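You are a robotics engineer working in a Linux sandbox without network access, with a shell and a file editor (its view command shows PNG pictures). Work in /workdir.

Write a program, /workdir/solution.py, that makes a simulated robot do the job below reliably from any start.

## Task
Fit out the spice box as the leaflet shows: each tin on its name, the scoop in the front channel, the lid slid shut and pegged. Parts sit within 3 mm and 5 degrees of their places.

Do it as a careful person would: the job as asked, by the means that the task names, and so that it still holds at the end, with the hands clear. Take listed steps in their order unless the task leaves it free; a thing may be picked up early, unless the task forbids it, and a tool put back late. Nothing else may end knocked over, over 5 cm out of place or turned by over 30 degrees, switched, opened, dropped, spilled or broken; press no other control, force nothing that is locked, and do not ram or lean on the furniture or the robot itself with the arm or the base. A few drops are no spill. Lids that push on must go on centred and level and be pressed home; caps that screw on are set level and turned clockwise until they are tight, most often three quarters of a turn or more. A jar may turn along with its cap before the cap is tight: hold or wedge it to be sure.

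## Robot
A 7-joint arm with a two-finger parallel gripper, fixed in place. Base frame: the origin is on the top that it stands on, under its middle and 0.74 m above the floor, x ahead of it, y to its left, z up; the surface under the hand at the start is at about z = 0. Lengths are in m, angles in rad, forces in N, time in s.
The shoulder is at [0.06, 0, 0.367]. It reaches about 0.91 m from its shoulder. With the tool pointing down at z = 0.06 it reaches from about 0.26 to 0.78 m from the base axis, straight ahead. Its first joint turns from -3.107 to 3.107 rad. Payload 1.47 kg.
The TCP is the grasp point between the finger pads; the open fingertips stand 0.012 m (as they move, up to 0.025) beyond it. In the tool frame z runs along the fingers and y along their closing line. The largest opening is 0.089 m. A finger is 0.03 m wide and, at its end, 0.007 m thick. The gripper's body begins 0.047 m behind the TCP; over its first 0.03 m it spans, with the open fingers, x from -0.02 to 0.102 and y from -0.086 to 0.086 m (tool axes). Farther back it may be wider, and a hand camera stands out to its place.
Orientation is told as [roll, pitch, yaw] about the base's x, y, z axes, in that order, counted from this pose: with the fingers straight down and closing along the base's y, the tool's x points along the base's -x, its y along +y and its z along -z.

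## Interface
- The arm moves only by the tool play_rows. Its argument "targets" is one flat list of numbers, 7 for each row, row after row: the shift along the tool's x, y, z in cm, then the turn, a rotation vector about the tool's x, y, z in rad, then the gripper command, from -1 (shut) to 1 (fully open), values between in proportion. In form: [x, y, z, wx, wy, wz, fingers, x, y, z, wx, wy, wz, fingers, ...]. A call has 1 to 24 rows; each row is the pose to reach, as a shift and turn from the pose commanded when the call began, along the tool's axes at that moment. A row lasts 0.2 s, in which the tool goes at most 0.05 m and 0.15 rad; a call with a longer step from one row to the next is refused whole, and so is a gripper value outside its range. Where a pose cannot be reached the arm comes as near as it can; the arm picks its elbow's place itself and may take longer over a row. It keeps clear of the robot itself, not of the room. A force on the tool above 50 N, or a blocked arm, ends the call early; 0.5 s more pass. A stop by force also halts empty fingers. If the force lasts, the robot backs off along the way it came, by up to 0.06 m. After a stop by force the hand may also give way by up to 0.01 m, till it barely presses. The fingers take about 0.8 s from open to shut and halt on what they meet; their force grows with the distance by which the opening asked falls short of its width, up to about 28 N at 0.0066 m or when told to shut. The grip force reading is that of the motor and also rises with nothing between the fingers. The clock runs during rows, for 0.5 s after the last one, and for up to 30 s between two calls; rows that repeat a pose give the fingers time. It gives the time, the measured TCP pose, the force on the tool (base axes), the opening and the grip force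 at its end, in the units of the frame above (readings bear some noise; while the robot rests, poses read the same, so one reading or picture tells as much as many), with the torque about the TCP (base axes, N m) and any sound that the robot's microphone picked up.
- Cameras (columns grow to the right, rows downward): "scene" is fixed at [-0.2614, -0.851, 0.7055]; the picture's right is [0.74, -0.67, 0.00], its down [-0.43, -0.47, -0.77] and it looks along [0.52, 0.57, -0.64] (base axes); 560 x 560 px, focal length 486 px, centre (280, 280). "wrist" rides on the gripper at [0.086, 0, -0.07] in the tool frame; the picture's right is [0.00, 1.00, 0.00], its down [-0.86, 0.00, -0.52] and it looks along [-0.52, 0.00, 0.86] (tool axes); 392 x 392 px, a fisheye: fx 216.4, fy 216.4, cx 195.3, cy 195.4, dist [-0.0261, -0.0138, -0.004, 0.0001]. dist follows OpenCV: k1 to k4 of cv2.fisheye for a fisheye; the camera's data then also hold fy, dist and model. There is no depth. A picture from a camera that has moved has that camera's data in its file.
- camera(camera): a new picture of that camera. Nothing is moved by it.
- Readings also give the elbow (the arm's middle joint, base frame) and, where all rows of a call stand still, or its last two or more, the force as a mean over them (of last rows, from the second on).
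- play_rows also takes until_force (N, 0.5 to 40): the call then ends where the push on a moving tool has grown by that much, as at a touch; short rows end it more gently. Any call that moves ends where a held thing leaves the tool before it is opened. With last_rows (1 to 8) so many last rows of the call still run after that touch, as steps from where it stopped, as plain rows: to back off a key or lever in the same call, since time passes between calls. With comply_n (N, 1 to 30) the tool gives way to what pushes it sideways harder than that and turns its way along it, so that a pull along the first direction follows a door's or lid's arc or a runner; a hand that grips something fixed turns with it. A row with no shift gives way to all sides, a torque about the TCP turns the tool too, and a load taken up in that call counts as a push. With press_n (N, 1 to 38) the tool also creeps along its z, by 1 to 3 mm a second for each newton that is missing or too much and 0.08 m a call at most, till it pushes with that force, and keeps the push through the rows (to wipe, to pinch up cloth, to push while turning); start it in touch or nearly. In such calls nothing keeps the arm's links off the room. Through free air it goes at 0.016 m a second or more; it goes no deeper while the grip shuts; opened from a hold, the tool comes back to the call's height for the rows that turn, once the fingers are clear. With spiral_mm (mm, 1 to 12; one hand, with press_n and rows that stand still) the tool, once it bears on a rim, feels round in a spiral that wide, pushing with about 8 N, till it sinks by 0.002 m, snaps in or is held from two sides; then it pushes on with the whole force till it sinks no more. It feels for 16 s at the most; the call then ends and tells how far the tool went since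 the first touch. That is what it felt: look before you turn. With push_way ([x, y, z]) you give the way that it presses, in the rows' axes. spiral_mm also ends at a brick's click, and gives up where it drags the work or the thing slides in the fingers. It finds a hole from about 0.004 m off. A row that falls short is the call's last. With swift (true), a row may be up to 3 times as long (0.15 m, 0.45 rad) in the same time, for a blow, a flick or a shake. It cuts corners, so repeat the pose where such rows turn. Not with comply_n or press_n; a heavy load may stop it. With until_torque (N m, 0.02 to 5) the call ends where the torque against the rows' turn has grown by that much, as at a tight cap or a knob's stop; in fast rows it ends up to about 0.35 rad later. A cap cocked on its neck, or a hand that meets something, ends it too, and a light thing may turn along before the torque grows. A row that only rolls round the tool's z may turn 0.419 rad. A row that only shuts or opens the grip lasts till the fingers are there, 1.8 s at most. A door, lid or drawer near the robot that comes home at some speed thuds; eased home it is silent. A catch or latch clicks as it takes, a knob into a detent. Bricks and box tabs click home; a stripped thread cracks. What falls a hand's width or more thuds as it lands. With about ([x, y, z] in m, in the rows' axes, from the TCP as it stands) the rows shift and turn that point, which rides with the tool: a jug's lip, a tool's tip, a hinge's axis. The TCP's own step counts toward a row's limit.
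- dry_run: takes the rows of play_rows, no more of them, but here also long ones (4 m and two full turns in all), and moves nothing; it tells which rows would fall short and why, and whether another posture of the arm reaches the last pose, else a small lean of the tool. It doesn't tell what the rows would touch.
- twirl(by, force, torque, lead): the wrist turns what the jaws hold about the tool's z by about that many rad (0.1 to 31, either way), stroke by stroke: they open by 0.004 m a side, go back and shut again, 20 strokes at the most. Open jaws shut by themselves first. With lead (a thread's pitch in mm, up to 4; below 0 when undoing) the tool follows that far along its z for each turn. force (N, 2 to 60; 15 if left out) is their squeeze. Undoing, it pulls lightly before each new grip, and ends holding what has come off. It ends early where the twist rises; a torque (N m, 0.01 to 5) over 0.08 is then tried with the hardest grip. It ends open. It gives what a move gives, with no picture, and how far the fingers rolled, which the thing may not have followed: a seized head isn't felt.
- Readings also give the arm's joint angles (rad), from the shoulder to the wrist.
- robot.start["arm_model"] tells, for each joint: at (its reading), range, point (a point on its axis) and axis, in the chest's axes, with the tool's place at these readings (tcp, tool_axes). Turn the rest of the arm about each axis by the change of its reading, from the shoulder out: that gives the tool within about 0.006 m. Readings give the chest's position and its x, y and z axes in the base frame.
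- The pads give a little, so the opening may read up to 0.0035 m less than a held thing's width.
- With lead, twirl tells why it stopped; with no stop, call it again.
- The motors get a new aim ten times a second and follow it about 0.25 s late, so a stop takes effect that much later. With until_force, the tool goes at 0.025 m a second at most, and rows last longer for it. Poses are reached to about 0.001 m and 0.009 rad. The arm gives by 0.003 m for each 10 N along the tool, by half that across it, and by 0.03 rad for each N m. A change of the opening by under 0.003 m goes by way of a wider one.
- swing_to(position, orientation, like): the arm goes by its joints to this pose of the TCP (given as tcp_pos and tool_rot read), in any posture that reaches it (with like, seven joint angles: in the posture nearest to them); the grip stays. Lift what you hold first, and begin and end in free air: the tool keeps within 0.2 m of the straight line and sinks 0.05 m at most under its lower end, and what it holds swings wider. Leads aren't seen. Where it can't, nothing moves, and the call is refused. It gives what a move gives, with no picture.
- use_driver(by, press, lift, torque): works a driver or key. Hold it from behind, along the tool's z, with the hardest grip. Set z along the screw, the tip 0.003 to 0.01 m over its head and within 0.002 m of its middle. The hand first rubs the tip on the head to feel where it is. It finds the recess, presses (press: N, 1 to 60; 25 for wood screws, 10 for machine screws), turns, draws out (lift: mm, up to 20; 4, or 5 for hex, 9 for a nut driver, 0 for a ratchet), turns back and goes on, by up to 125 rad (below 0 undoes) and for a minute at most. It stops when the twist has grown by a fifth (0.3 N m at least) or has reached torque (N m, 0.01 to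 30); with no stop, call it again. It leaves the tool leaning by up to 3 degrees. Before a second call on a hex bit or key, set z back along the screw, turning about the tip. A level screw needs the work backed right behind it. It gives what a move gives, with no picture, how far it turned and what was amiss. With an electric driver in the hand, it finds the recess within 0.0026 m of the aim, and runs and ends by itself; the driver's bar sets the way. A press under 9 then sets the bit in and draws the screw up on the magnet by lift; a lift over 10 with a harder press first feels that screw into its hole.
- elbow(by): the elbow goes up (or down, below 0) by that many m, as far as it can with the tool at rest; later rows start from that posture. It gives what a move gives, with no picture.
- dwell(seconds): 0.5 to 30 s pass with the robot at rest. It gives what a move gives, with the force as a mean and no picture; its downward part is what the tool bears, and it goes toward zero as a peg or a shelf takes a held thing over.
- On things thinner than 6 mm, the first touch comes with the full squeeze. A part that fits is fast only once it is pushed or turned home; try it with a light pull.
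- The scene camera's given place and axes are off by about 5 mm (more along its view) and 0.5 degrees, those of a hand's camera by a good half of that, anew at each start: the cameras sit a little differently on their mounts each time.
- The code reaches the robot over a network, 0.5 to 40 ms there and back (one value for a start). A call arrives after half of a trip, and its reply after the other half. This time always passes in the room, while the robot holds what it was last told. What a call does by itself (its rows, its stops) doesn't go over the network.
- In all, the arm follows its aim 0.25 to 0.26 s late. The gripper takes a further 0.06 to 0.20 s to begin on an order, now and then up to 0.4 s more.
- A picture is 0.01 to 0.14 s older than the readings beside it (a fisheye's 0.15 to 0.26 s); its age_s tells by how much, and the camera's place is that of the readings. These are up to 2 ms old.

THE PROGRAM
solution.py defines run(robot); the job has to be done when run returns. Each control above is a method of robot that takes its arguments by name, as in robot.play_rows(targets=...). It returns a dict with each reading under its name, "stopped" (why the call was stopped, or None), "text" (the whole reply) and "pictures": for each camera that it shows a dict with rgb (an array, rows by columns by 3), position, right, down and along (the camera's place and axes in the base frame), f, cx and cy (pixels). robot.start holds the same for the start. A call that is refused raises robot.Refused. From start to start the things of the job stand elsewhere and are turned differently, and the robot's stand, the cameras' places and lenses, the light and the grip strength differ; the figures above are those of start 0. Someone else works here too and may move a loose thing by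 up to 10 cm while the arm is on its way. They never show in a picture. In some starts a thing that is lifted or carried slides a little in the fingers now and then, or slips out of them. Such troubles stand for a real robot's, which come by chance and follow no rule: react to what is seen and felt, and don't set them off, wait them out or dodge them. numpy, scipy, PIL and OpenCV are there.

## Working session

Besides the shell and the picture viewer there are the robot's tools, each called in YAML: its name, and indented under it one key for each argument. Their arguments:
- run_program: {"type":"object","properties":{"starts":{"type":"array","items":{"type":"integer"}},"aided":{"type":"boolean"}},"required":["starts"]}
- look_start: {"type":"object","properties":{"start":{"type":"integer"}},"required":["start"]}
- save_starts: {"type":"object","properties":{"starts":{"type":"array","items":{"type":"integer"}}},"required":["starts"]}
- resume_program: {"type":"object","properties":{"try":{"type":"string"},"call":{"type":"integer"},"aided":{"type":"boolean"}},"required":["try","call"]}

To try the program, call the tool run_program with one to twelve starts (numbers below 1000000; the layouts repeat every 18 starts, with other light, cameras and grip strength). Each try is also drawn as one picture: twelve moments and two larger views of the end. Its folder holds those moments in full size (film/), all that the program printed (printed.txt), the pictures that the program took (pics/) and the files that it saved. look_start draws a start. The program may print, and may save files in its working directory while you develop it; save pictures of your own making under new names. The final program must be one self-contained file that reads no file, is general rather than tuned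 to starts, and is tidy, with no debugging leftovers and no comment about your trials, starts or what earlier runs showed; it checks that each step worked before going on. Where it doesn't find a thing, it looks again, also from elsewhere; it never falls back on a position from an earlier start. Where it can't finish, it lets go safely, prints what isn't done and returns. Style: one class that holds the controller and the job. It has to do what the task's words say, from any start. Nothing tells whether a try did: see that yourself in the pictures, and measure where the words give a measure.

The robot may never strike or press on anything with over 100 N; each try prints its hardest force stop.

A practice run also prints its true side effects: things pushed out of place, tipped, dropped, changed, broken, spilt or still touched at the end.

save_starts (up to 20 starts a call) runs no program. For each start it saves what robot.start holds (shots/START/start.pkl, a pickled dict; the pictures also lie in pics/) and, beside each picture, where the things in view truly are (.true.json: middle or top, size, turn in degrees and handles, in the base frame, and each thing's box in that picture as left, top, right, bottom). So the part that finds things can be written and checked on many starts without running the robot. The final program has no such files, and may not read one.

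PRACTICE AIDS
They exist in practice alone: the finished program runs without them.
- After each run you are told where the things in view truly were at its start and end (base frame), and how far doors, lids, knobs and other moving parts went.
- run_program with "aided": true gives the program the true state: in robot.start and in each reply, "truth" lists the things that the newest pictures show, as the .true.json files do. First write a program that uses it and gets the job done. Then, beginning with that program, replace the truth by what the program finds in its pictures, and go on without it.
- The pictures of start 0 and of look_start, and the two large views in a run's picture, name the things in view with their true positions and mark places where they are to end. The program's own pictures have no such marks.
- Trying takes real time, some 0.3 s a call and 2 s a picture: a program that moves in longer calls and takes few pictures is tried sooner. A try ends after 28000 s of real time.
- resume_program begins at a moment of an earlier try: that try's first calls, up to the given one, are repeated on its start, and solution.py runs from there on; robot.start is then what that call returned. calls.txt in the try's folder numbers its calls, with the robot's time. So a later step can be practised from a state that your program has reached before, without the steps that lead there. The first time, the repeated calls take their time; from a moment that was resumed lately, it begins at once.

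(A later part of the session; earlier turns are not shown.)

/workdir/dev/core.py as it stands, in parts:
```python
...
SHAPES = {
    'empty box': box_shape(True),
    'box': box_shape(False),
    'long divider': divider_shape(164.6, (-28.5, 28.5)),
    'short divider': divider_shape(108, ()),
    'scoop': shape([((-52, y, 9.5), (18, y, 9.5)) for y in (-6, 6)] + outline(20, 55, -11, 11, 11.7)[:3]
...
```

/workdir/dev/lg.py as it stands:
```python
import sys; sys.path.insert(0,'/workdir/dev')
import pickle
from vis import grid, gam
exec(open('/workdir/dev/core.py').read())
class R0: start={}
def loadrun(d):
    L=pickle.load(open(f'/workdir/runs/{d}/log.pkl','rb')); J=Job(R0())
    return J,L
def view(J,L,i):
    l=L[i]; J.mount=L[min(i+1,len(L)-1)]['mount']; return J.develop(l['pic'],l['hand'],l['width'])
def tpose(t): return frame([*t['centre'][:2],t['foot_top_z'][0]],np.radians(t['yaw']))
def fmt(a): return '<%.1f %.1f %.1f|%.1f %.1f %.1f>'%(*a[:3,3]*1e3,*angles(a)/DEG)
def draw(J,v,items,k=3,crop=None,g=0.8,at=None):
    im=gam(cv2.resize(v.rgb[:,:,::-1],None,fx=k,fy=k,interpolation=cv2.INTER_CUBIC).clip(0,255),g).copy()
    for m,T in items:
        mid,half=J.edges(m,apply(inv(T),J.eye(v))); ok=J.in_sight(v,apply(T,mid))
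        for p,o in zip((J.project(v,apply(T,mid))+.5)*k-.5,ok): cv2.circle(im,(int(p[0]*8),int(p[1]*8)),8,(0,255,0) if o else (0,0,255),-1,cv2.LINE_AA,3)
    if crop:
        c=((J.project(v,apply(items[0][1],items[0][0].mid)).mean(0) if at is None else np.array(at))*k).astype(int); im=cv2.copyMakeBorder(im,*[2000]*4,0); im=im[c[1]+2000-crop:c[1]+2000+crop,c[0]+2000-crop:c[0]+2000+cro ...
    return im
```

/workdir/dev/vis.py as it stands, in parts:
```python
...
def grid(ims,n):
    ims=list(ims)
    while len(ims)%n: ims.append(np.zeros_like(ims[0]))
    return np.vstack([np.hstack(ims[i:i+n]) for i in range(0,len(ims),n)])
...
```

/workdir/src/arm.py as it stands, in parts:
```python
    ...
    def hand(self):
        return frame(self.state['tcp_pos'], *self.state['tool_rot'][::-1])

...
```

run_program:
  starts: [9,7,2,16]
  aided: true

```text
start 9: the program ran to its end; ended at 715 s after 585 calls; force stops 0; side effects: none; picture: runs/015_start9/film.png
truly, at the start (base frame, m): spice box middle [0.313, 0.196, 0.035], turned -88.0 degrees; long divider middle [0.41, -0.097, 0.032], turned -90.0 degrees; short divider middle [0.47, -0.028, 0.032], turned -90.0 degrees; short divider middle [0.47, -0.168, 0.032], turned -90.0 degrees; turmeric tin middle [0.309, 0.484, 0.033], turned -69.0 degrees; chilli tin middle [0.4, 0.41, 0.033], turned -87.0 degrees; cumin tin middle [0.302, 0.566, 0.033], turned -78.0 degrees; kokum tin middle [0.394, 0.491, 0.033], turned -96.0 degrees; salt tin middle [0.299, 0.412, 0.033], turned -1.0 degrees; coriander tin middle [0.387, 0.573, 0.033], turned -105.0 degrees; spice scoop middle [0.224, 0.477, 0.022], turned -85.0 degrees; sliding lid middle [0.29, -0.054, 0.024], turned 97.0 degrees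; lid peg middle [0.265, -0.207, 0.029], turned -90.0 degrees; divider board middle [0.345, -0.097, 0.016], turned -90.0 degrees; spice box leaflet middle [0.606, 0.334, 0.133], turned -95.0 degrees
truly, at the end (base frame, m): spice box middle [0.314, 0.194, 0.035], turned -88.0 degrees; long divider middle [0.331, 0.197, 0.032], turned 92.0 degrees; short divider middle [0.33, 0.226, 0.032], turned 2.0 degrees; short divider middle [0.332, 0.169, 0.032], turned -179.0 degrees; turmeric tin middle [0.355, 0.417, 0.034], turned -52.0 degrees; chilli tin middle [0.4, 0.41, 0.033], turned -87.0 degrees; cumin tin middle [0.302, 0.566, 0.033], turned -78.0 degrees; kokum tin middle [0.394, 0.491, 0.033], turned -96.0 degrees; salt tin middle [0.298, 0.411, 0.033], turned 0.0 degrees; coriander tin middle [0.387, 0.573, 0.033], turned -105.0 degrees; spice scoop middle [0.224, 0.477, 0.022], turned -85.0 degrees; sliding lid middle [0.29, -0.054, 0.024], turned 98.0 degrees; lid peg middle [0.265, -0.207, 0.029], turned -90.0 degrees; tin board middle [0.319, 0.485, 0.008], turned -85.0 degrees; spice box leaflet middle [0.606, 0.334, 0.133], turned -95.0 degrees
Mishap: the short divider does not go in.
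Mishap: the turmeric slipped out of the fingers.
Mishap: the turmeric is no longer where it was seen.
fitted 3

start 7: the program ran to its end; ended at 497 s after 391 calls; force stops 1, the hardest at 53 N; side effects: sp cross is still touched; picture: runs/015_start7/film.png
truly, at the start (base frame, m): spice box middle [0.247, 0.242, 0.035], turned -91.0 degrees; long divider middle [0.355, -0.052, 0.032], turned -91.0 degrees; short divider middle [0.416, 0.018, 0.032], turned -91.0 degrees; short divider middle [0.414, -0.122, 0.032], turned -91.0 degrees; turmeric tin middle [0.281, 0.518, 0.033], turned -58.0 degrees; chilli tin middle [0.385, 0.463, 0.033], turned -76.0 degrees; cumin tin middle [0.258, 0.597, 0.033], turned -67.0 degrees; kokum tin middle [0.363, 0.541, 0.033], turned -85.0 degrees; salt tin middle [0.304, 0.439, 0.033], turned -49.0 degrees; coriander tin middle [0.34, 0.62, 0.033], turned -94.0 degrees; spice scoop middle [0.199, 0.495, 0.022], turned -74.0 degrees; sliding lid middle [0.218, -0.026, 0.024], turned -91.0 degrees; lid peg middle [0.226, -0.178, 0.017], turned 120.0 degrees; spice box leaflet middle [0.579, 0.309, 0.133], turned -89.0 degrees; divider board middle [0.29, -0.051, 0.016], turned -91.0 degrees
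truly, at the end (base frame, m): spice box middle [0.25, 0.243, 0.035], turned -92.0 degrees; long divider middle [0.268, 0.246, 0.032], turned 88.0 degrees; short divider middle [0.066, 0.299, 0.004], turned 19.0 degrees; short divider middle [0.058, 0.327, 0.073], turned 19.0 degrees; turmeric tin middle [0.281, 0.518, 0.033], turned -58.0 degrees; chilli tin middle [0.385, 0.463, 0.033], turned -76.0 degrees; cumin tin middle [0.258, 0.597, 0.033], turned -67.0 degrees; kokum tin middle [0.363, 0.541, 0.033], turned -85.0 degrees; salt tin middle [0.304, 0.439, 0.033], turned -49.0 degrees; coriander tin middle [0.34, 0.62, 0.033], turned -94.0 degrees; spice scoop middle [0.199, 0.495, 0.022], turned -74.0 degrees; sliding lid middle [0.219, -0.026, 0.024], turned -91.0 degrees; lid peg middle [0.227, -0.178, 0.017], turned 120.0 degrees; tin board middle [0.291, 0.521, 0.008], turned -74.0 degrees
Mishap: the short divider does not go in.
Mishap: the short divider does not go in.
Mishap: the arm did not get to [0.039 0.314 0.08 ]: stopped in row 1: the force on the tool passed its limit at 53 N (the readings are from after the stop); the commanded pose is now the measured one.
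fitted 1

start 2: the program ran to its end; ended at 521 s after 419 calls; force stops 0; side effects: sp cross is still touched; picture: runs/015_start2/film.png
truly, at the start (base frame, m): spice box middle [0.248, 0.191, 0.035], turned -178.0 degrees; long divider middle [0.356, -0.047, 0.032], turned -90.0 degrees; short divider middle [0.416, 0.023, 0.032], turned -90.0 degrees; short divider middle [0.416, -0.117, 0.032], turned -90.0 degrees; turmeric tin middle [0.271, 0.54, 0.033], turned -92.0 degrees; chilli tin middle [0.327, 0.435, 0.033], turned -110.0 degrees; cumin tin middle [0.297, 0.618, 0.033], turned -101.0 degrees; kokum tin middle [0.352, 0.513, 0.033], turned -119.0 degrees; salt tin middle [0.258, 0.451, 0.033], turned -33.0 degrees; coriander tin middle [0.378, 0.591, 0.033], turned -128.0 degrees; spice scoop middle [0.191, 0.566, 0.022], turned -108.0 degrees; sliding lid middle [0.219, -0.023, 0.024], turned -90.0 degrees; lid peg middle [0.223, -0.192, 0.018], turned 159.0 degrees; tin board middle [0.281, 0.537, 0.008], turned -108.0 degrees; spice box leaflet middle [0.565, 0.365, 0.133], turned -93.0 degrees
truly, at the end (base frame, m): spice box middle [0.277, 0.26, 0.035], turned 152.0 degrees; long divider middle [0.272, 0.244, 0.032], turned -28.0 degrees; short divider middle [0.298, 0.229, 0.075], turned -118.0 degrees; short divider middle [0.416, -0.117, 0.032], turned -90.0 degrees; turmeric tin middle [0.271, 0.54, 0.033], turned -92.0 degrees; chilli tin middle [0.327, 0.435, 0.033], turned -110.0 degrees; cumin tin middle [0.297, 0.618, 0.033], turned -101.0 degrees; kokum tin middle [0.352, 0.513, 0.033], turned -119.0 degrees; salt tin middle [0.258, 0.451, 0.033], turned -33.0 degrees; coriander tin middle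 [0.378, 0.591, 0.033], turned -128.0 degrees; spice scoop middle [0.191, 0.566, 0.022], turned -108.0 degrees; sliding lid middle [0.219, -0.023, 0.024], turned -90.0 degrees; lid peg middle [0.223, -0.192, 0.018], turned 159.0 degrees; divider board middle [0.291, -0.047, 0.016], turned -90.0 degrees; spice box leaflet middle [0.565, 0.365, 0.133], turned -93.0 degrees; tin board middle [0.281, 0.537, 0.008], turned -108.0 degrees
Mishap: the short divider does not go in.
Mishap: the short divider slipped out of the fingers.
Mishap: the short divider does not go in.
fitted 1

start 16: the program ran to its end; ended at 1399 s after 1179 calls; force stops 0; side effects: sp coriander is still touched; picture: runs/015_start16/film.png
truly, at the start (base frame, m): spice box middle [0.314, 0.098, 0.035], turned -25.0 degrees; long divider middle [0.608, -0.022, 0.032], turned -44.0 degrees; short divider middle [0.6, 0.07, 0.032], turned -44.0 degrees; short divider middle [0.7, -0.028, 0.032], turned -44.0 degrees; turmeric tin middle [0.156, 0.334, 0.033], turned -21.0 degrees; chilli tin middle [0.272, 0.353, 0.033], turned -39.0 degrees; cumin tin middle [0.086, 0.375, 0.033], turned 155.0 degrees; kokum tin middle [0.207, 0.402, 0.033], turned -48.0 degrees; salt tin middle [0.221, 0.285, 0.033], turned -12.0 degrees; coriander tin middle [0.141, 0.451, 0.033], turned -57.0 degrees; spice scoop middle [0.105, 0.266, 0.022], turned -37.0 degrees; sliding lid middle [0.495, -0.103, 0.024], turned -44.0 degrees; lid peg middle [0.624, -0.235, 0.007], turned 148.0 degrees; divider board middle [0.562, -0.068, 0.016], turned -44.0 degrees; spice box leaflet middle [0.454, 0.419, 0.133], turned -44.0 degrees
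truly, at the end (base frame, m): spice box middle [0.315, 0.098, 0.035], turned -25.0 degrees; long divider middle [0.319, 0.115, 0.032], turned -25.0 degrees; short divider middle [0.293, 0.126, 0.032], turned 65.0 degrees; short divider middle [0.344, 0.102, 0.032], turned 65.0 degrees; turmeric tin middle [0.28, 0.164, 0.033], turned -20.0 degrees; chilli tin middle [0.332, 0.14, 0.033], turned -22.0 degrees; cumin tin middle [0.383, 0.115, 0.033], turned -20.0 degrees; kokum tin middle [0.255, 0.114, 0.033], turned -19.0 degrees; salt tin middle [0.306, 0.089, 0.033], turned -24.0 degrees; coriander tin middle [0.351, 0.06, 0.072], turned -30.0 degrees; spice scoop middle [0.105, 0.266, 0.022], turned -37.0 degrees; sliding lid middle [0.495, -0.103, 0.024], turned -44.0 degrees; lid peg middle [0.624, -0.235, 0.007], turned 148.0 degrees; divider board middle [0.562, -0.068, 0.016], turned -44.0 degrees; tin board middle [0.162, 0.342, 0.008], turned -37.0 degrees; spice box leaflet middle [0.454, 0.419, 0.133], turned -44.0 degrees
Mishap: the chilli does not go in.
Mishap: the cumin does not go in.
Mishap: the coriander does not go in.
fitted 8
```

```bash
cd /workdir && grep -v "guess\|POINT\|spot" runs/015_start7/notes.txt | cut -c1-150 | head -75
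```

```text
  84 c55 v13 take long divider 0.0 <355.7 -52.2 60.0|89.4 0.0 0.0>
 112 c76 v14 grip long divider 0.0048 <-0.2 0.2 -0.5|-0.4 0.2 0.1>
 124 c83 v15 truth [ 0.3 -0.1  0. ] tilt 0 exp 0 w 4.8
 136 c89 v15 wall -0.4 -1.4
 140 c92 v15 down long divider <-0.1 -0.4 35.8|0.2 0.0 0.1>
 150 c101 v15 down long divider <0.6 0.6 37.2|-0.1 0.0 -0.1>
 154 c105 v15 down long divider <-0.6 -1.5 38.3|0.3 -0.1 -0.1>
 159 c109 v15 down long divider <0.2 -0.0 26.4|-0.1 0.1 -0.1>
 162 c111 v15 home <0.4 0.1 -0.2|-0.1 0.1 -0.1>
 169 c119 v16 seated long divider [0.84 0.44] <-0.0 0.9 0.1|-0.0 0.0 0.0>
 179 c125 v17 take short divider 0.1 <416.8 39.2 60.0|89.3 0.0 0.0>
 202 c142 v18 grip short divider 0.0047 <-0.6 -0.6 -0.3|-0.2 0.1 0.4>
 210 c148 v19 truth [ 0.4  0.2 -0.1] tilt 0 exp 0 w 4.7
 222 c154 v19 wall -0.4 -0.2
 232 c163 v19 down short divider <0.5 -0.4 38.0|0.3 0.2 -0.4>
 236 c167 v19 down short divider <-0.2 0.1 37.4|-0.3 -0.2 -0.1>
 241 c171 v19 down short divider <-0.4 -0.7 35.6|0.2 0.2 0.2>
 246 c176 v19 down short divider <-0.3 -0.4 35.5|0.3 -0.2 -0.1>
 250 c180 v19 down short divider <0.1 -1.3 37.3|0.1 0.1 0.2>
 256 c186 v19 down short divider <0.8 -1.4 40.1|0.1 0.2 -0.1>
 266 c196 v19 down short divider <-0.2 -0.5 43.2|-0.1 0.2 0.1>
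 270 c200 v19 down short divider <-0.1 -0.3 42.8|0.4 0.2 0.1>
 275 c205 v19 down short divider <-0.6 -1.9 42.3|-0.1 0.5 0.2>
 284 c212 v19 down short divider <-0.5 -0.6 33.7|-0.3 0.2 0.1>
 294 c222 v19 down short divider <1.5 -0.8 35.5|0.5 -0.2 0.2>
 298 c226 v19 down short divider <-0.3 0.6 37.9|0.0 0.3 0.2>
 303 c231 v19 down short divider <-0.3 -2.4 39.0|0.0 -0.1 -0.1>
 314 c241 v19 down short divider <1.2 -0.9 36.3|0.1 0.1 -0.4>
 319 c246 v19 down short divider <-1.9 -0.6 37.9|-0.3 0.1 0.0>
 319 c246 v19 TROUBLE the short divider does not go in
 350 c266 v22 take short divider 0.0 <415.4 -101.4 60.0|89.0 0.0 0.0>
 366 c277 v23 grip short divider 0.0047 <-0.3 0.4 -0.0|0.2 0.2 -0.3>
 374 c283 v24 truth [ 0.5 -0.3 -0.5] tilt 0 exp 0 w 4.7
 385 c289 v24 wall -0.2 -0.3
 390 c292 v24 down short divider <-0.6 -0.1 33.4|0.1 0.1 -0.1>
 395 c297 v24 down short divider <-0.0 0.8 37.5|-0.0 -0.1 -0.2>
 403 c304 v24 down short divider <0.1 -1.5 29.7|-0.1 0.0 -0.1>
 408 c309 v24 down short divider <0.3 0.3 29.5|-0.1 -0.2 0.1>
 414 c315 v24 down short divider <-0.5 -1.3 32.3|0.0 0.1 -0.0>
 424 c325 v24 down short divider <0.8 -0.7 34.6|-0.1 -0.2 0.3>
 432 c332 v24 down short divider <-1.0 -2.2 36.8|-0.1 -0.3 -0.1>
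 440 c340 v24 down short divider <1.2 -0.1 38.2|0.0 0.0 0.2>
 446 c346 v24 down short divider <-0.8 -1.4 41.6|0.0 -0.1 0.4>
 457 c356 v24 down short divider <-0.4 -0.1 36.7|0.0 -0.3 -0.1>
 468 c366 v24 down short divider <-0.0 -2.3 37.3|-0.1 0.2 0.2>
 472 c370 v24 down short divider <-0.0 0.3 38.6|0.0 -0.2 -0.0>
 479 c377 v24 down short divider <-0.1 -3.2 38.0|0.5 0.1 -0.1>
 484 c382 v24 down short divider <1.2 -1.0 40.5|0.1 0.2 -0.1>
 490 c388 v24 down short divider <-1.5 -0.3 42.4|0.0 0.1 0.3>
 490 c388 v24 TROUBLE the short divider does not go in
 497 c391 v24 STOP stopped in row 1: the force on the tool passed its limit at 53 N (the readings are from after the stop); the commanded pose is now 
 497 c391 v24 TROUBLE the arm did not get to [0.039 0.314 0.08 ]: stopped in row 1: the force on the tool passed its limit at 53 N (the readings are f
```

```bash
cd /workdir && grep -v "guess\|POINT\|spot" runs/015_start16/notes.txt | cut -c1-130 | sed -n '1,200p' | awk '/down/{n++; if(n>3) next} !/down/{n=0} {print}' | head -90
```

```text
  87 c58 v13 take long divider 0.0 <607.3 -22.5 60.0|135.5 0.0 0.0>
 100 c66 v14 grip long divider 0.0048 <0.1 -0.1 -0.2|0.0 -0.2 0.2>
 108 c72 v15 truth [-0.   0.6 -2.7] tilt 0 exp 0 w 4.8
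 119 c79 v15 gauge 3.0 2.9
 130 c86 v15 wall -0.5 0.3
 135 c89 v15 down long divider <0.1 -0.4 35.9|-0.3 0.1 -0.0>
 139 c93 v15 down long divider <0.3 0.5 37.7|-0.2 -0.1 -0.0>
 144 c97 v15 down long divider <0.4 -0.8 25.1|-0.1 -0.1 -0.0>
 147 c99 v15 home <0.2 -1.0 0.2|-0.1 -0.2 0.1>
 156 c107 v16 seated long divider [0.8  0.28] <-0.1 -0.6 -0.6|-0.1 0.0 0.0>
 162 c113 v17 take short divider 0.0 <583.5 84.8 60.0|135.3 0.0 0.0>
 177 c122 v18 grip short divider 0.0049 <-0.2 -0.3 0.0|-0.1 0.1 -0.0>
 186 c128 v19 truth [-0.  -0.1 -0.3] tilt 0 exp 0 w 4.9
 198 c134 v19 wall -0.0 -1.2
 204 c137 v19 down short divider <-0.1 0.4 18.1|-0.3 -0.1 0.2>
 208 c141 v19 down short divider <0.4 0.9 14.9|0.1 -0.1 0.2>
 211 c143 v19 home <-0.3 0.7 0.0|0.0 0.3 -0.1>
 218 c150 v20 seated short divider [0.79 0.04] <0.8 0.1 0.1|0.0 0.0 0.0>
 227 c156 v21 take short divider 0.0 <683.3 -13.2 60.0|135.3 0.0 0.0>
 242 c166 v22 grip short divider 0.0049 <0.3 -0.1 -0.2|0.0 -0.2 -0.1>
 251 c172 v23 truth [0.3 0.2 0.2] tilt 0 exp 0 w 4.9
 262 c178 v23 wall -0.1 -0.9
 275 c186 v23 down short divider <0.3 0.5 7.5|0.1 -0.3 0.1>
 277 c188 v23 home <-0.5 0.4 0.5|0.1 -0.3 0.0>
 285 c196 v24 seated short divider [0.82 0.06] <0.4 -0.1 -0.9|-0.1 0.0 0.0>
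 291 c201 v25 take turmeric 0.1 <155.0 333.2 69.5|-116.0 0.0 0.0>
 307 c213 v26 grip turmeric 0.0135 <0.3 -0.2 0.5|0.1 0.0 0.2>
 314 c219 v27 truth [-0.4  0.   0.3] tilt 0 exp 0 w 13.5
 314 c219 v27 hold turmeric 0.65 <0.1 -0.8 -0.0|0.0 -1.3 -0.4> 0.65 <0.1 -0.8 -0.0|0.0 -1.3 -0.4>
 324 c224 v27 down turmeric <0.2 -0.2 -0.1|-0.2 0.2 -0.1>
 334 c232 v28 seated turmeric [0.64 0.98] <0.4 -0.2 0.2|-0.0 0.0 0.0>
 342 c238 v29 take chilli 0.0 <272.1 352.5 69.5|144.0 0.0 0.0>
 352 c247 v30 grip chilli 0.0134 <0.1 0.4 1.2|-0.0 0.3 0.4>
 359 c253 v31 truth [-0.4 -0.  -0.2] tilt 1 exp 0 w 13.4
 359 c253 v31 hold chilli 0.52 <1.1 0.6 -1.5|-0.0 -1.5 0.1> 0.8 <-0.1 0.7 -0.8|-0.0 -13.4 -0.0>
 364 c256 v31 down chilli <-0.0 -0.1 37.6|-0.1 -0.1 -0.1>
 368 c260 v31 down chilli <0.3 1.7 36.8|-0.1 -0.1 -0.1>
 373 c264 v31 down chilli <-0.4 -1.1 36.2|-0.1 0.0 0.4>
 676 c555 v31 TROUBLE the chilli does not go in
 694 c570 v33 take chilli 0.0 <414.2 228.2 59.5|152.0 0.0 0.0>
 708 c581 v34 grip chilli 0.0138 <0.0 0.3 0.0|0.0 -0.3 0.2>
 714 c587 v35 truth [ 0.4 -0.2  0.3] tilt 0 exp 0 w 13.8
 714 c587 v35 hold chilli 0.5 <1.4 0.5 -1.0|-0.0 -1.0 -0.3> 0.67 <2.6 0.6 -2.5|0.1 -2.2 0.0>
 720 c591 v35 down chilli <0.1 -0.0 38.4|-0.1 -0.0 0.2>
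 732 c598 v35 down chilli <-0.5 1.0 -2.2|0.1 -0.2 -0.2>
 739 c605 v36 seated chilli [0.85 0.95] <2.3 0.5 0.2|0.0 0.0 0.0>
 748 c611 v37 take cumin 0.0 <85.8 374.0 69.5|-24.0 0.0 0.0>
 767 c627 v38 grip cumin 0.014 <-0.6 0.4 0.1|-0.0 -0.2 -0.0>
 780 c634 v39 truth [0.2 0.4 0.2] tilt 0 exp 0 w 14.0
 780 c634 v39 hold cumin 0.49 <0.1 -0.3 -0.0|-0.0 0.5 -0.1> 0.72 <2.5 0.8 -3.4|0.2 -9.9 0.2>
 785 c637 v39 down cumin <0.5 0.1 40.7|-0.0 0.1 0.0>
 796 c647 v39 down cumin <-0.2 1.1 40.0|0.0 0.1 -0.4>
 800 c651 v39 down cumin <0.2 -1.2 39.6|-0.0 -0.0 0.2>
1065 c901 v39 TROUBLE the cumin does not go in
1083 c916 v41 take cumin 0.0 <447.3 213.5 59.5|150.0 0.0 0.0>
1094 c925 v42 grip cumin 0.014 <-0.2 -0.2 0.0|-0.3 0.2 0.0>
1100 c931 v43 truth [-0.1 -0.3 -0.1] tilt 0 exp 0 w 14.0
1100 c931 v43 hold cumin 0.5 <1.3 0.1 -2.1|0.0 -1.4 -0.2> 0.64 <3.9 0.6 -5.7|0.2 0.2 -0.1>
1110 c935 v43 down cumin <0.4 -0.2 -2.1|0.2 -0.0 0.0>
1116 c942 v44 seated cumin [0.81 0.19] <2.1 -0.7 0.4|0.0 0.0 0.0>
1126 c948 v45 take kokum 0.1 <205.9 401.4 69.5|-144.0 0.0 0.0>
1140 c957 v46 grip kokum 0.0138 <0.5 -0.1 -0.4|0.2 0.3 0.0>
1147 c963 v47 truth [-0.5 -0.   0.5] tilt 0 exp 0 w 13.8
1147 c963 v47 hold kokum 0.59 <0.6 0.0 -1.4|-0.0 1.0 -0.2> 0.79 <1.6 -0.0 -2.7|-0.0 0.6 -0.1>
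1157 c967 v47 down kokum <-0.6 -0.9 -2.5|-0.3 -0.0 0.1>
1163 c974 v48 seated kokum [0.84 0.93] <-1.2 0.4 -0.0|0.0 0.0 0.0>
1170 c979 v49 take salt 0.0 <220.9 284.0 69.5|168.0 0.0 0.0>
1181 c988 v50 grip salt 0.014 <0.2 -0.5 0.7|-0.3 0.2 -0.2>
1188 c994 v51 truth [-0.6 -0.3  0.3] tilt 0 exp 0 w 14.0
1188 c994 v51 hold salt 0.55 <-1.1 0.5 2.3|-0.0 -0.6 0.0> 0.75 <-0.8 0.8 1.1|0.0 -2.3 0.1>
1198 c999 v51 down salt <-0.1 0.1 2.3|0.1 -0.0 0.2>
1205 c1006 v52 seated salt [0.86 1.04] <-0.1 0.3 0.9|-0.0 0.0 0.0>
1215 c1012 v53 take coriander 0.1 <140.2 450.7 69.5|-144.0 0.0 0.0>
1228 c1020 v54 grip coriander 0.0138 <0.3 -0.2 0.0|0.0 0.3 -0.2>
1236 c1026 v55 truth [-0.3 -0.   0.1] tilt 0 exp 0 w 13.8
1236 c1026 v55 hold coriander 0.49 <0.3 -0.1 -0.9|0.0 1.0 -0.6> 0.71 <0.1 -0.8 -0.1|0.0 10.5 -0.1>
1243 c1030 v55 down coriander <-0.3 -1.0 39.8|0.2 0.1 -0.1>
1247 c1034 v55 down coriander <0.1 1.7 38.8|0.1 0.1 -0.1>
1258 c1044 v55 down coriander <-0.2 -0.9 38.9|0.1 0.1 -0.0>
1399 c1179 v55 TROUBLE the coriander does not go in
```

```bash
cd /workdir && F='awk "/down/{n++; if(n>1) next} !/down/{n=0} {print}"'; grep -v "POINT" runs/015_start9/notes.txt | cut -c1-170 | eval $F | tail -22; echo; grep -v "POINT\|guess" runs/015_start2/notes.txt | cut -c1-170 | eval $F; grep "spot\|guess" runs/015_start7/notes.txt | tail -5
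```

```text
 613 c501 v29 guess turmeric 0.73 <307.0 481.0 10.0|0.0 0.0 0.0>
 618 c505 v30 spot turmeric 0.97 <308.0 483.1 10.0|0.0 0.0 0.0>
 618 c507 v30 take turmeric 0.0 <308.0 483.1 69.5|-72.0 0.0 0.0>
 622 c511 v31 spot turmeric 0.98 <308.0 483.2 10.0|0.0 0.0 0.0>
 639 c525 v31 grip turmeric 0.0142 <0.0 -0.1 0.2|-0.2 0.2 -0.4>
 644 c529 v31 STOP stopped in row 9: the held thing left the tool; the commanded pose is now the measured one <337.0 351.8 144.2|-79.7 0.3 -0.2>
 644 c529 v31 TROUBLE the turmeric slipped out of the fingers
 646 c533 v32 spot turmeric 0.35 <354.1 415.9 10.0|0.0 0.0 0.0>
 646 c533 v32 guess turmeric 0.15 <304.0 -63.0 10.0|0.0 0.0 0.0>
 656 c537 v33 spot turmeric 0.13 <296.6 -66.1 0.0|0.0 0.0 0.0>
 656 c537 v33 spot turmeric 0.13 <295.4 -63.7 0.0|0.0 0.0 0.0>
 656 c537 v33 guess turmeric 0.11 <274.0 -201.0 10.0|0.0 0.0 0.0>
 660 c541 v34 spot turmeric 0.11 <265.1 -210.4 0.0|0.0 0.0 0.0>
 660 c541 v34 spot turmeric 0.2 <289.8 -74.4 10.0|0.0 0.0 0.0>
 660 c541 v34 guess turmeric 0.09 <301.0 -48.0 10.0|0.0 0.0 0.0>
 664 c545 v35 spot turmeric 0.12 <282.1 -53.5 0.0|0.0 0.0 0.0>
 664 c545 v35 spot turmeric 0.08 <294.4 -58.0 0.0|0.0 0.0 0.0>
 705 c575 v43 guess turmeric 0.53 <346.6 411.2 10.0|0.0 0.0 0.0>
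 711 c579 v44 spot turmeric 0.4 <350.1 412.7 0.0|0.0 0.0 0.0>
 711 c581 v44 take turmeric 0.3 <350.1 412.7 59.5|-66.0 0.0 0.0>
 715 c585 v45 spot turmeric 0.29 <341.0 405.9 0.0|114.0 0.0 0.0>
 715 c585 v45 TROUBLE the turmeric is no longer where it was seen

  93 c61 v15 room <278.5 262.0 0.0|152.2 0.0 0.0> <-3.5 -76.0 78.0|0.0 0.0 0.0>
 128 c86 v17 moved <278.7 263.2 0.0|152.5 0.0 0.0>
 136 c90 v18 spot long divider 1.01 <355.9 -45.7 10.0|90.1 0.0 0.0>
 136 c92 v18 take long divider 0.0 <355.9 -45.7 60.0|90.1 0.0 0.0>
 140 c95 v19 spot long divider 0.84 <355.9 -45.7 10.0|90.1 0.0 0.0>
 151 c101 v19 grip long divider 0.0047 <-0.3 -0.3 1.5|-0.1 0.3 -0.1>
 159 c108 v20 truth [-0.9 -0.   0.1] tilt 0 exp 0 w 4.7
 170 c114 v20 wall -0.1 0.7
 174 c118 v20 down long divider <-0.2 -0.4 46.6|-0.2 -0.2 -0.1>
 190 c129 v20 home <-1.0 0.2 0.0|0.1 0.1 0.1>
 197 c137 v21 seated long divider [0.98 0.34] <-0.9 -0.1 1.0|0.1 0.0 0.0>
 206 c141 v22 spot short divider 0.85 <415.6 23.9 10.0|90.3 0.0 0.0>
 206 c143 v22 take short divider 0.0 <415.8 1.9 60.0|-89.7 0.0 0.0>
 209 c146 v23 spot short divider 0.73 <415.7 23.8 10.0|90.4 0.0 0.0>
 220 c152 v23 grip short divider 0.0048 <0.1 -0.6 0.3|-0.2 -0.2 0.1>
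 227 c159 v24 truth [ 0.7 -0.2 -0.2] tilt 0 exp 0 w 4.8
 238 c165 v24 wall -0.2 -0.1
 242 c168 v24 down short divider <-0.6 -0.8 36.6|0.2 0.1 -0.2>
 327 c250 v24 TROUBLE the short divider does not go in
 344 c261 v25 spot short divider 0.78 <79.3 339.2 0.0|62.1 0.0 0.0>
 347 c264 v26 spot short divider 0.94 <79.3 339.3 0.0|62.4 0.0 0.0>
 347 c266 v26 take short divider 0.0 <69.1 319.8 50.0|-117.6 0.0 0.0>
 351 c269 v27 spot short divider 0.92 <79.1 339.0 0.0|62.2 0.0 0.0>
 360 c275 v27 grip short divider 0.0047 <0.2 -0.2 0.0|0.0 0.2 0.1>
 362 c277 v27 TROUBLE the short divider slipped out of the fingers
 370 c284 v28 spot short divider 0.89 <75.1 333.3 0.0|64.7 0.0 0.0>
 373 c287 v29 spot short divider 0.99 <74.9 333.0 -0.0|64.8 0.0 0.0>
 373 c289 v29 take short divider 0.0 <65.5 313.1 50.0|-115.2 0.0 0.0>
 377 c292 v30 spot short divider 0.9 <74.8 332.9 0.0|64.8 0.0 0.0>
 391 c301 v30 grip short divider 0.005 <0.3 -1.2 -0.2|-0.2 0.0 -0.1>
 397 c307 v31 truth [-0.  -0.1  0.1] tilt 1 exp 1 w 5.0
 409 c313 v31 wall -0.5 -0.6
 417 c320 v31 down short divider <0.8 0.6 43.5|0.1 -0.1 0.3>
 520 c419 v31 TROUBLE the short divider does not go in
 336 c257 v20 spot short divider 0.51 <172.5 285.9 0.0|89.0 0.0 0.0>
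 340 c260 v21 spot short divider 0.21 <195.8 309.9 10.0|69.3 0.0 0.0>
 340 c260 v21 guess short divider 0.59 <416.0 -124.0 10.0|85.9 0.0 0.0>
 350 c264 v22 spot short divider 0.98 <415.0 -123.4 10.0|89.0 0.0 0.0>
 355 c270 v23 spot short divider 0.8 <415.1 -123.2 10.0|89.0 0.0 0.0>
```

```bash
cd /workdir && python - <<'EOF'
exec(open('/workdir/dev/lg.py').read())
J,L=loadrun('015_start16')
ims=[]
for i in (27,31,39,55):
    v=view(J,L,i); l=L[i]
    ims.append(draw(J,v,[(SHAPES[l['held']],v.hand@l['gripped'])],k=4,crop=250))
J,L=loadrun('015_start9')
for i in (-3,-2):
    v=view(J,L,len(L)+i); ims.append(cv2.resize(draw(J,v,[],k=2),(500,500),interpolation=cv2.INTER_AREA))
print([ (t['name'],t['centre'],t['tilt']) for t in L[-1]['truth'] if 'tin' in t['name']])
cv2.imwrite('v/a.png',grid(ims,3))
EOF
```

```text
[('turmeric tin', [0.355, 0.417, 0.034], 90), ('chilli tin', [0.4, 0.41, 0.033], 0), ('cumin tin', [0.302, 0.566, 0.033], 0), ('kokum tin', [0.394, 0.491, 0.033], 0), ('salt tin', [0.298, 0.411, 0.033], 0), ('coriander tin', [0.387, 0.573, 0.033], 0), ('tin board', [0.319, 0.485, 0.008], 0)]
```

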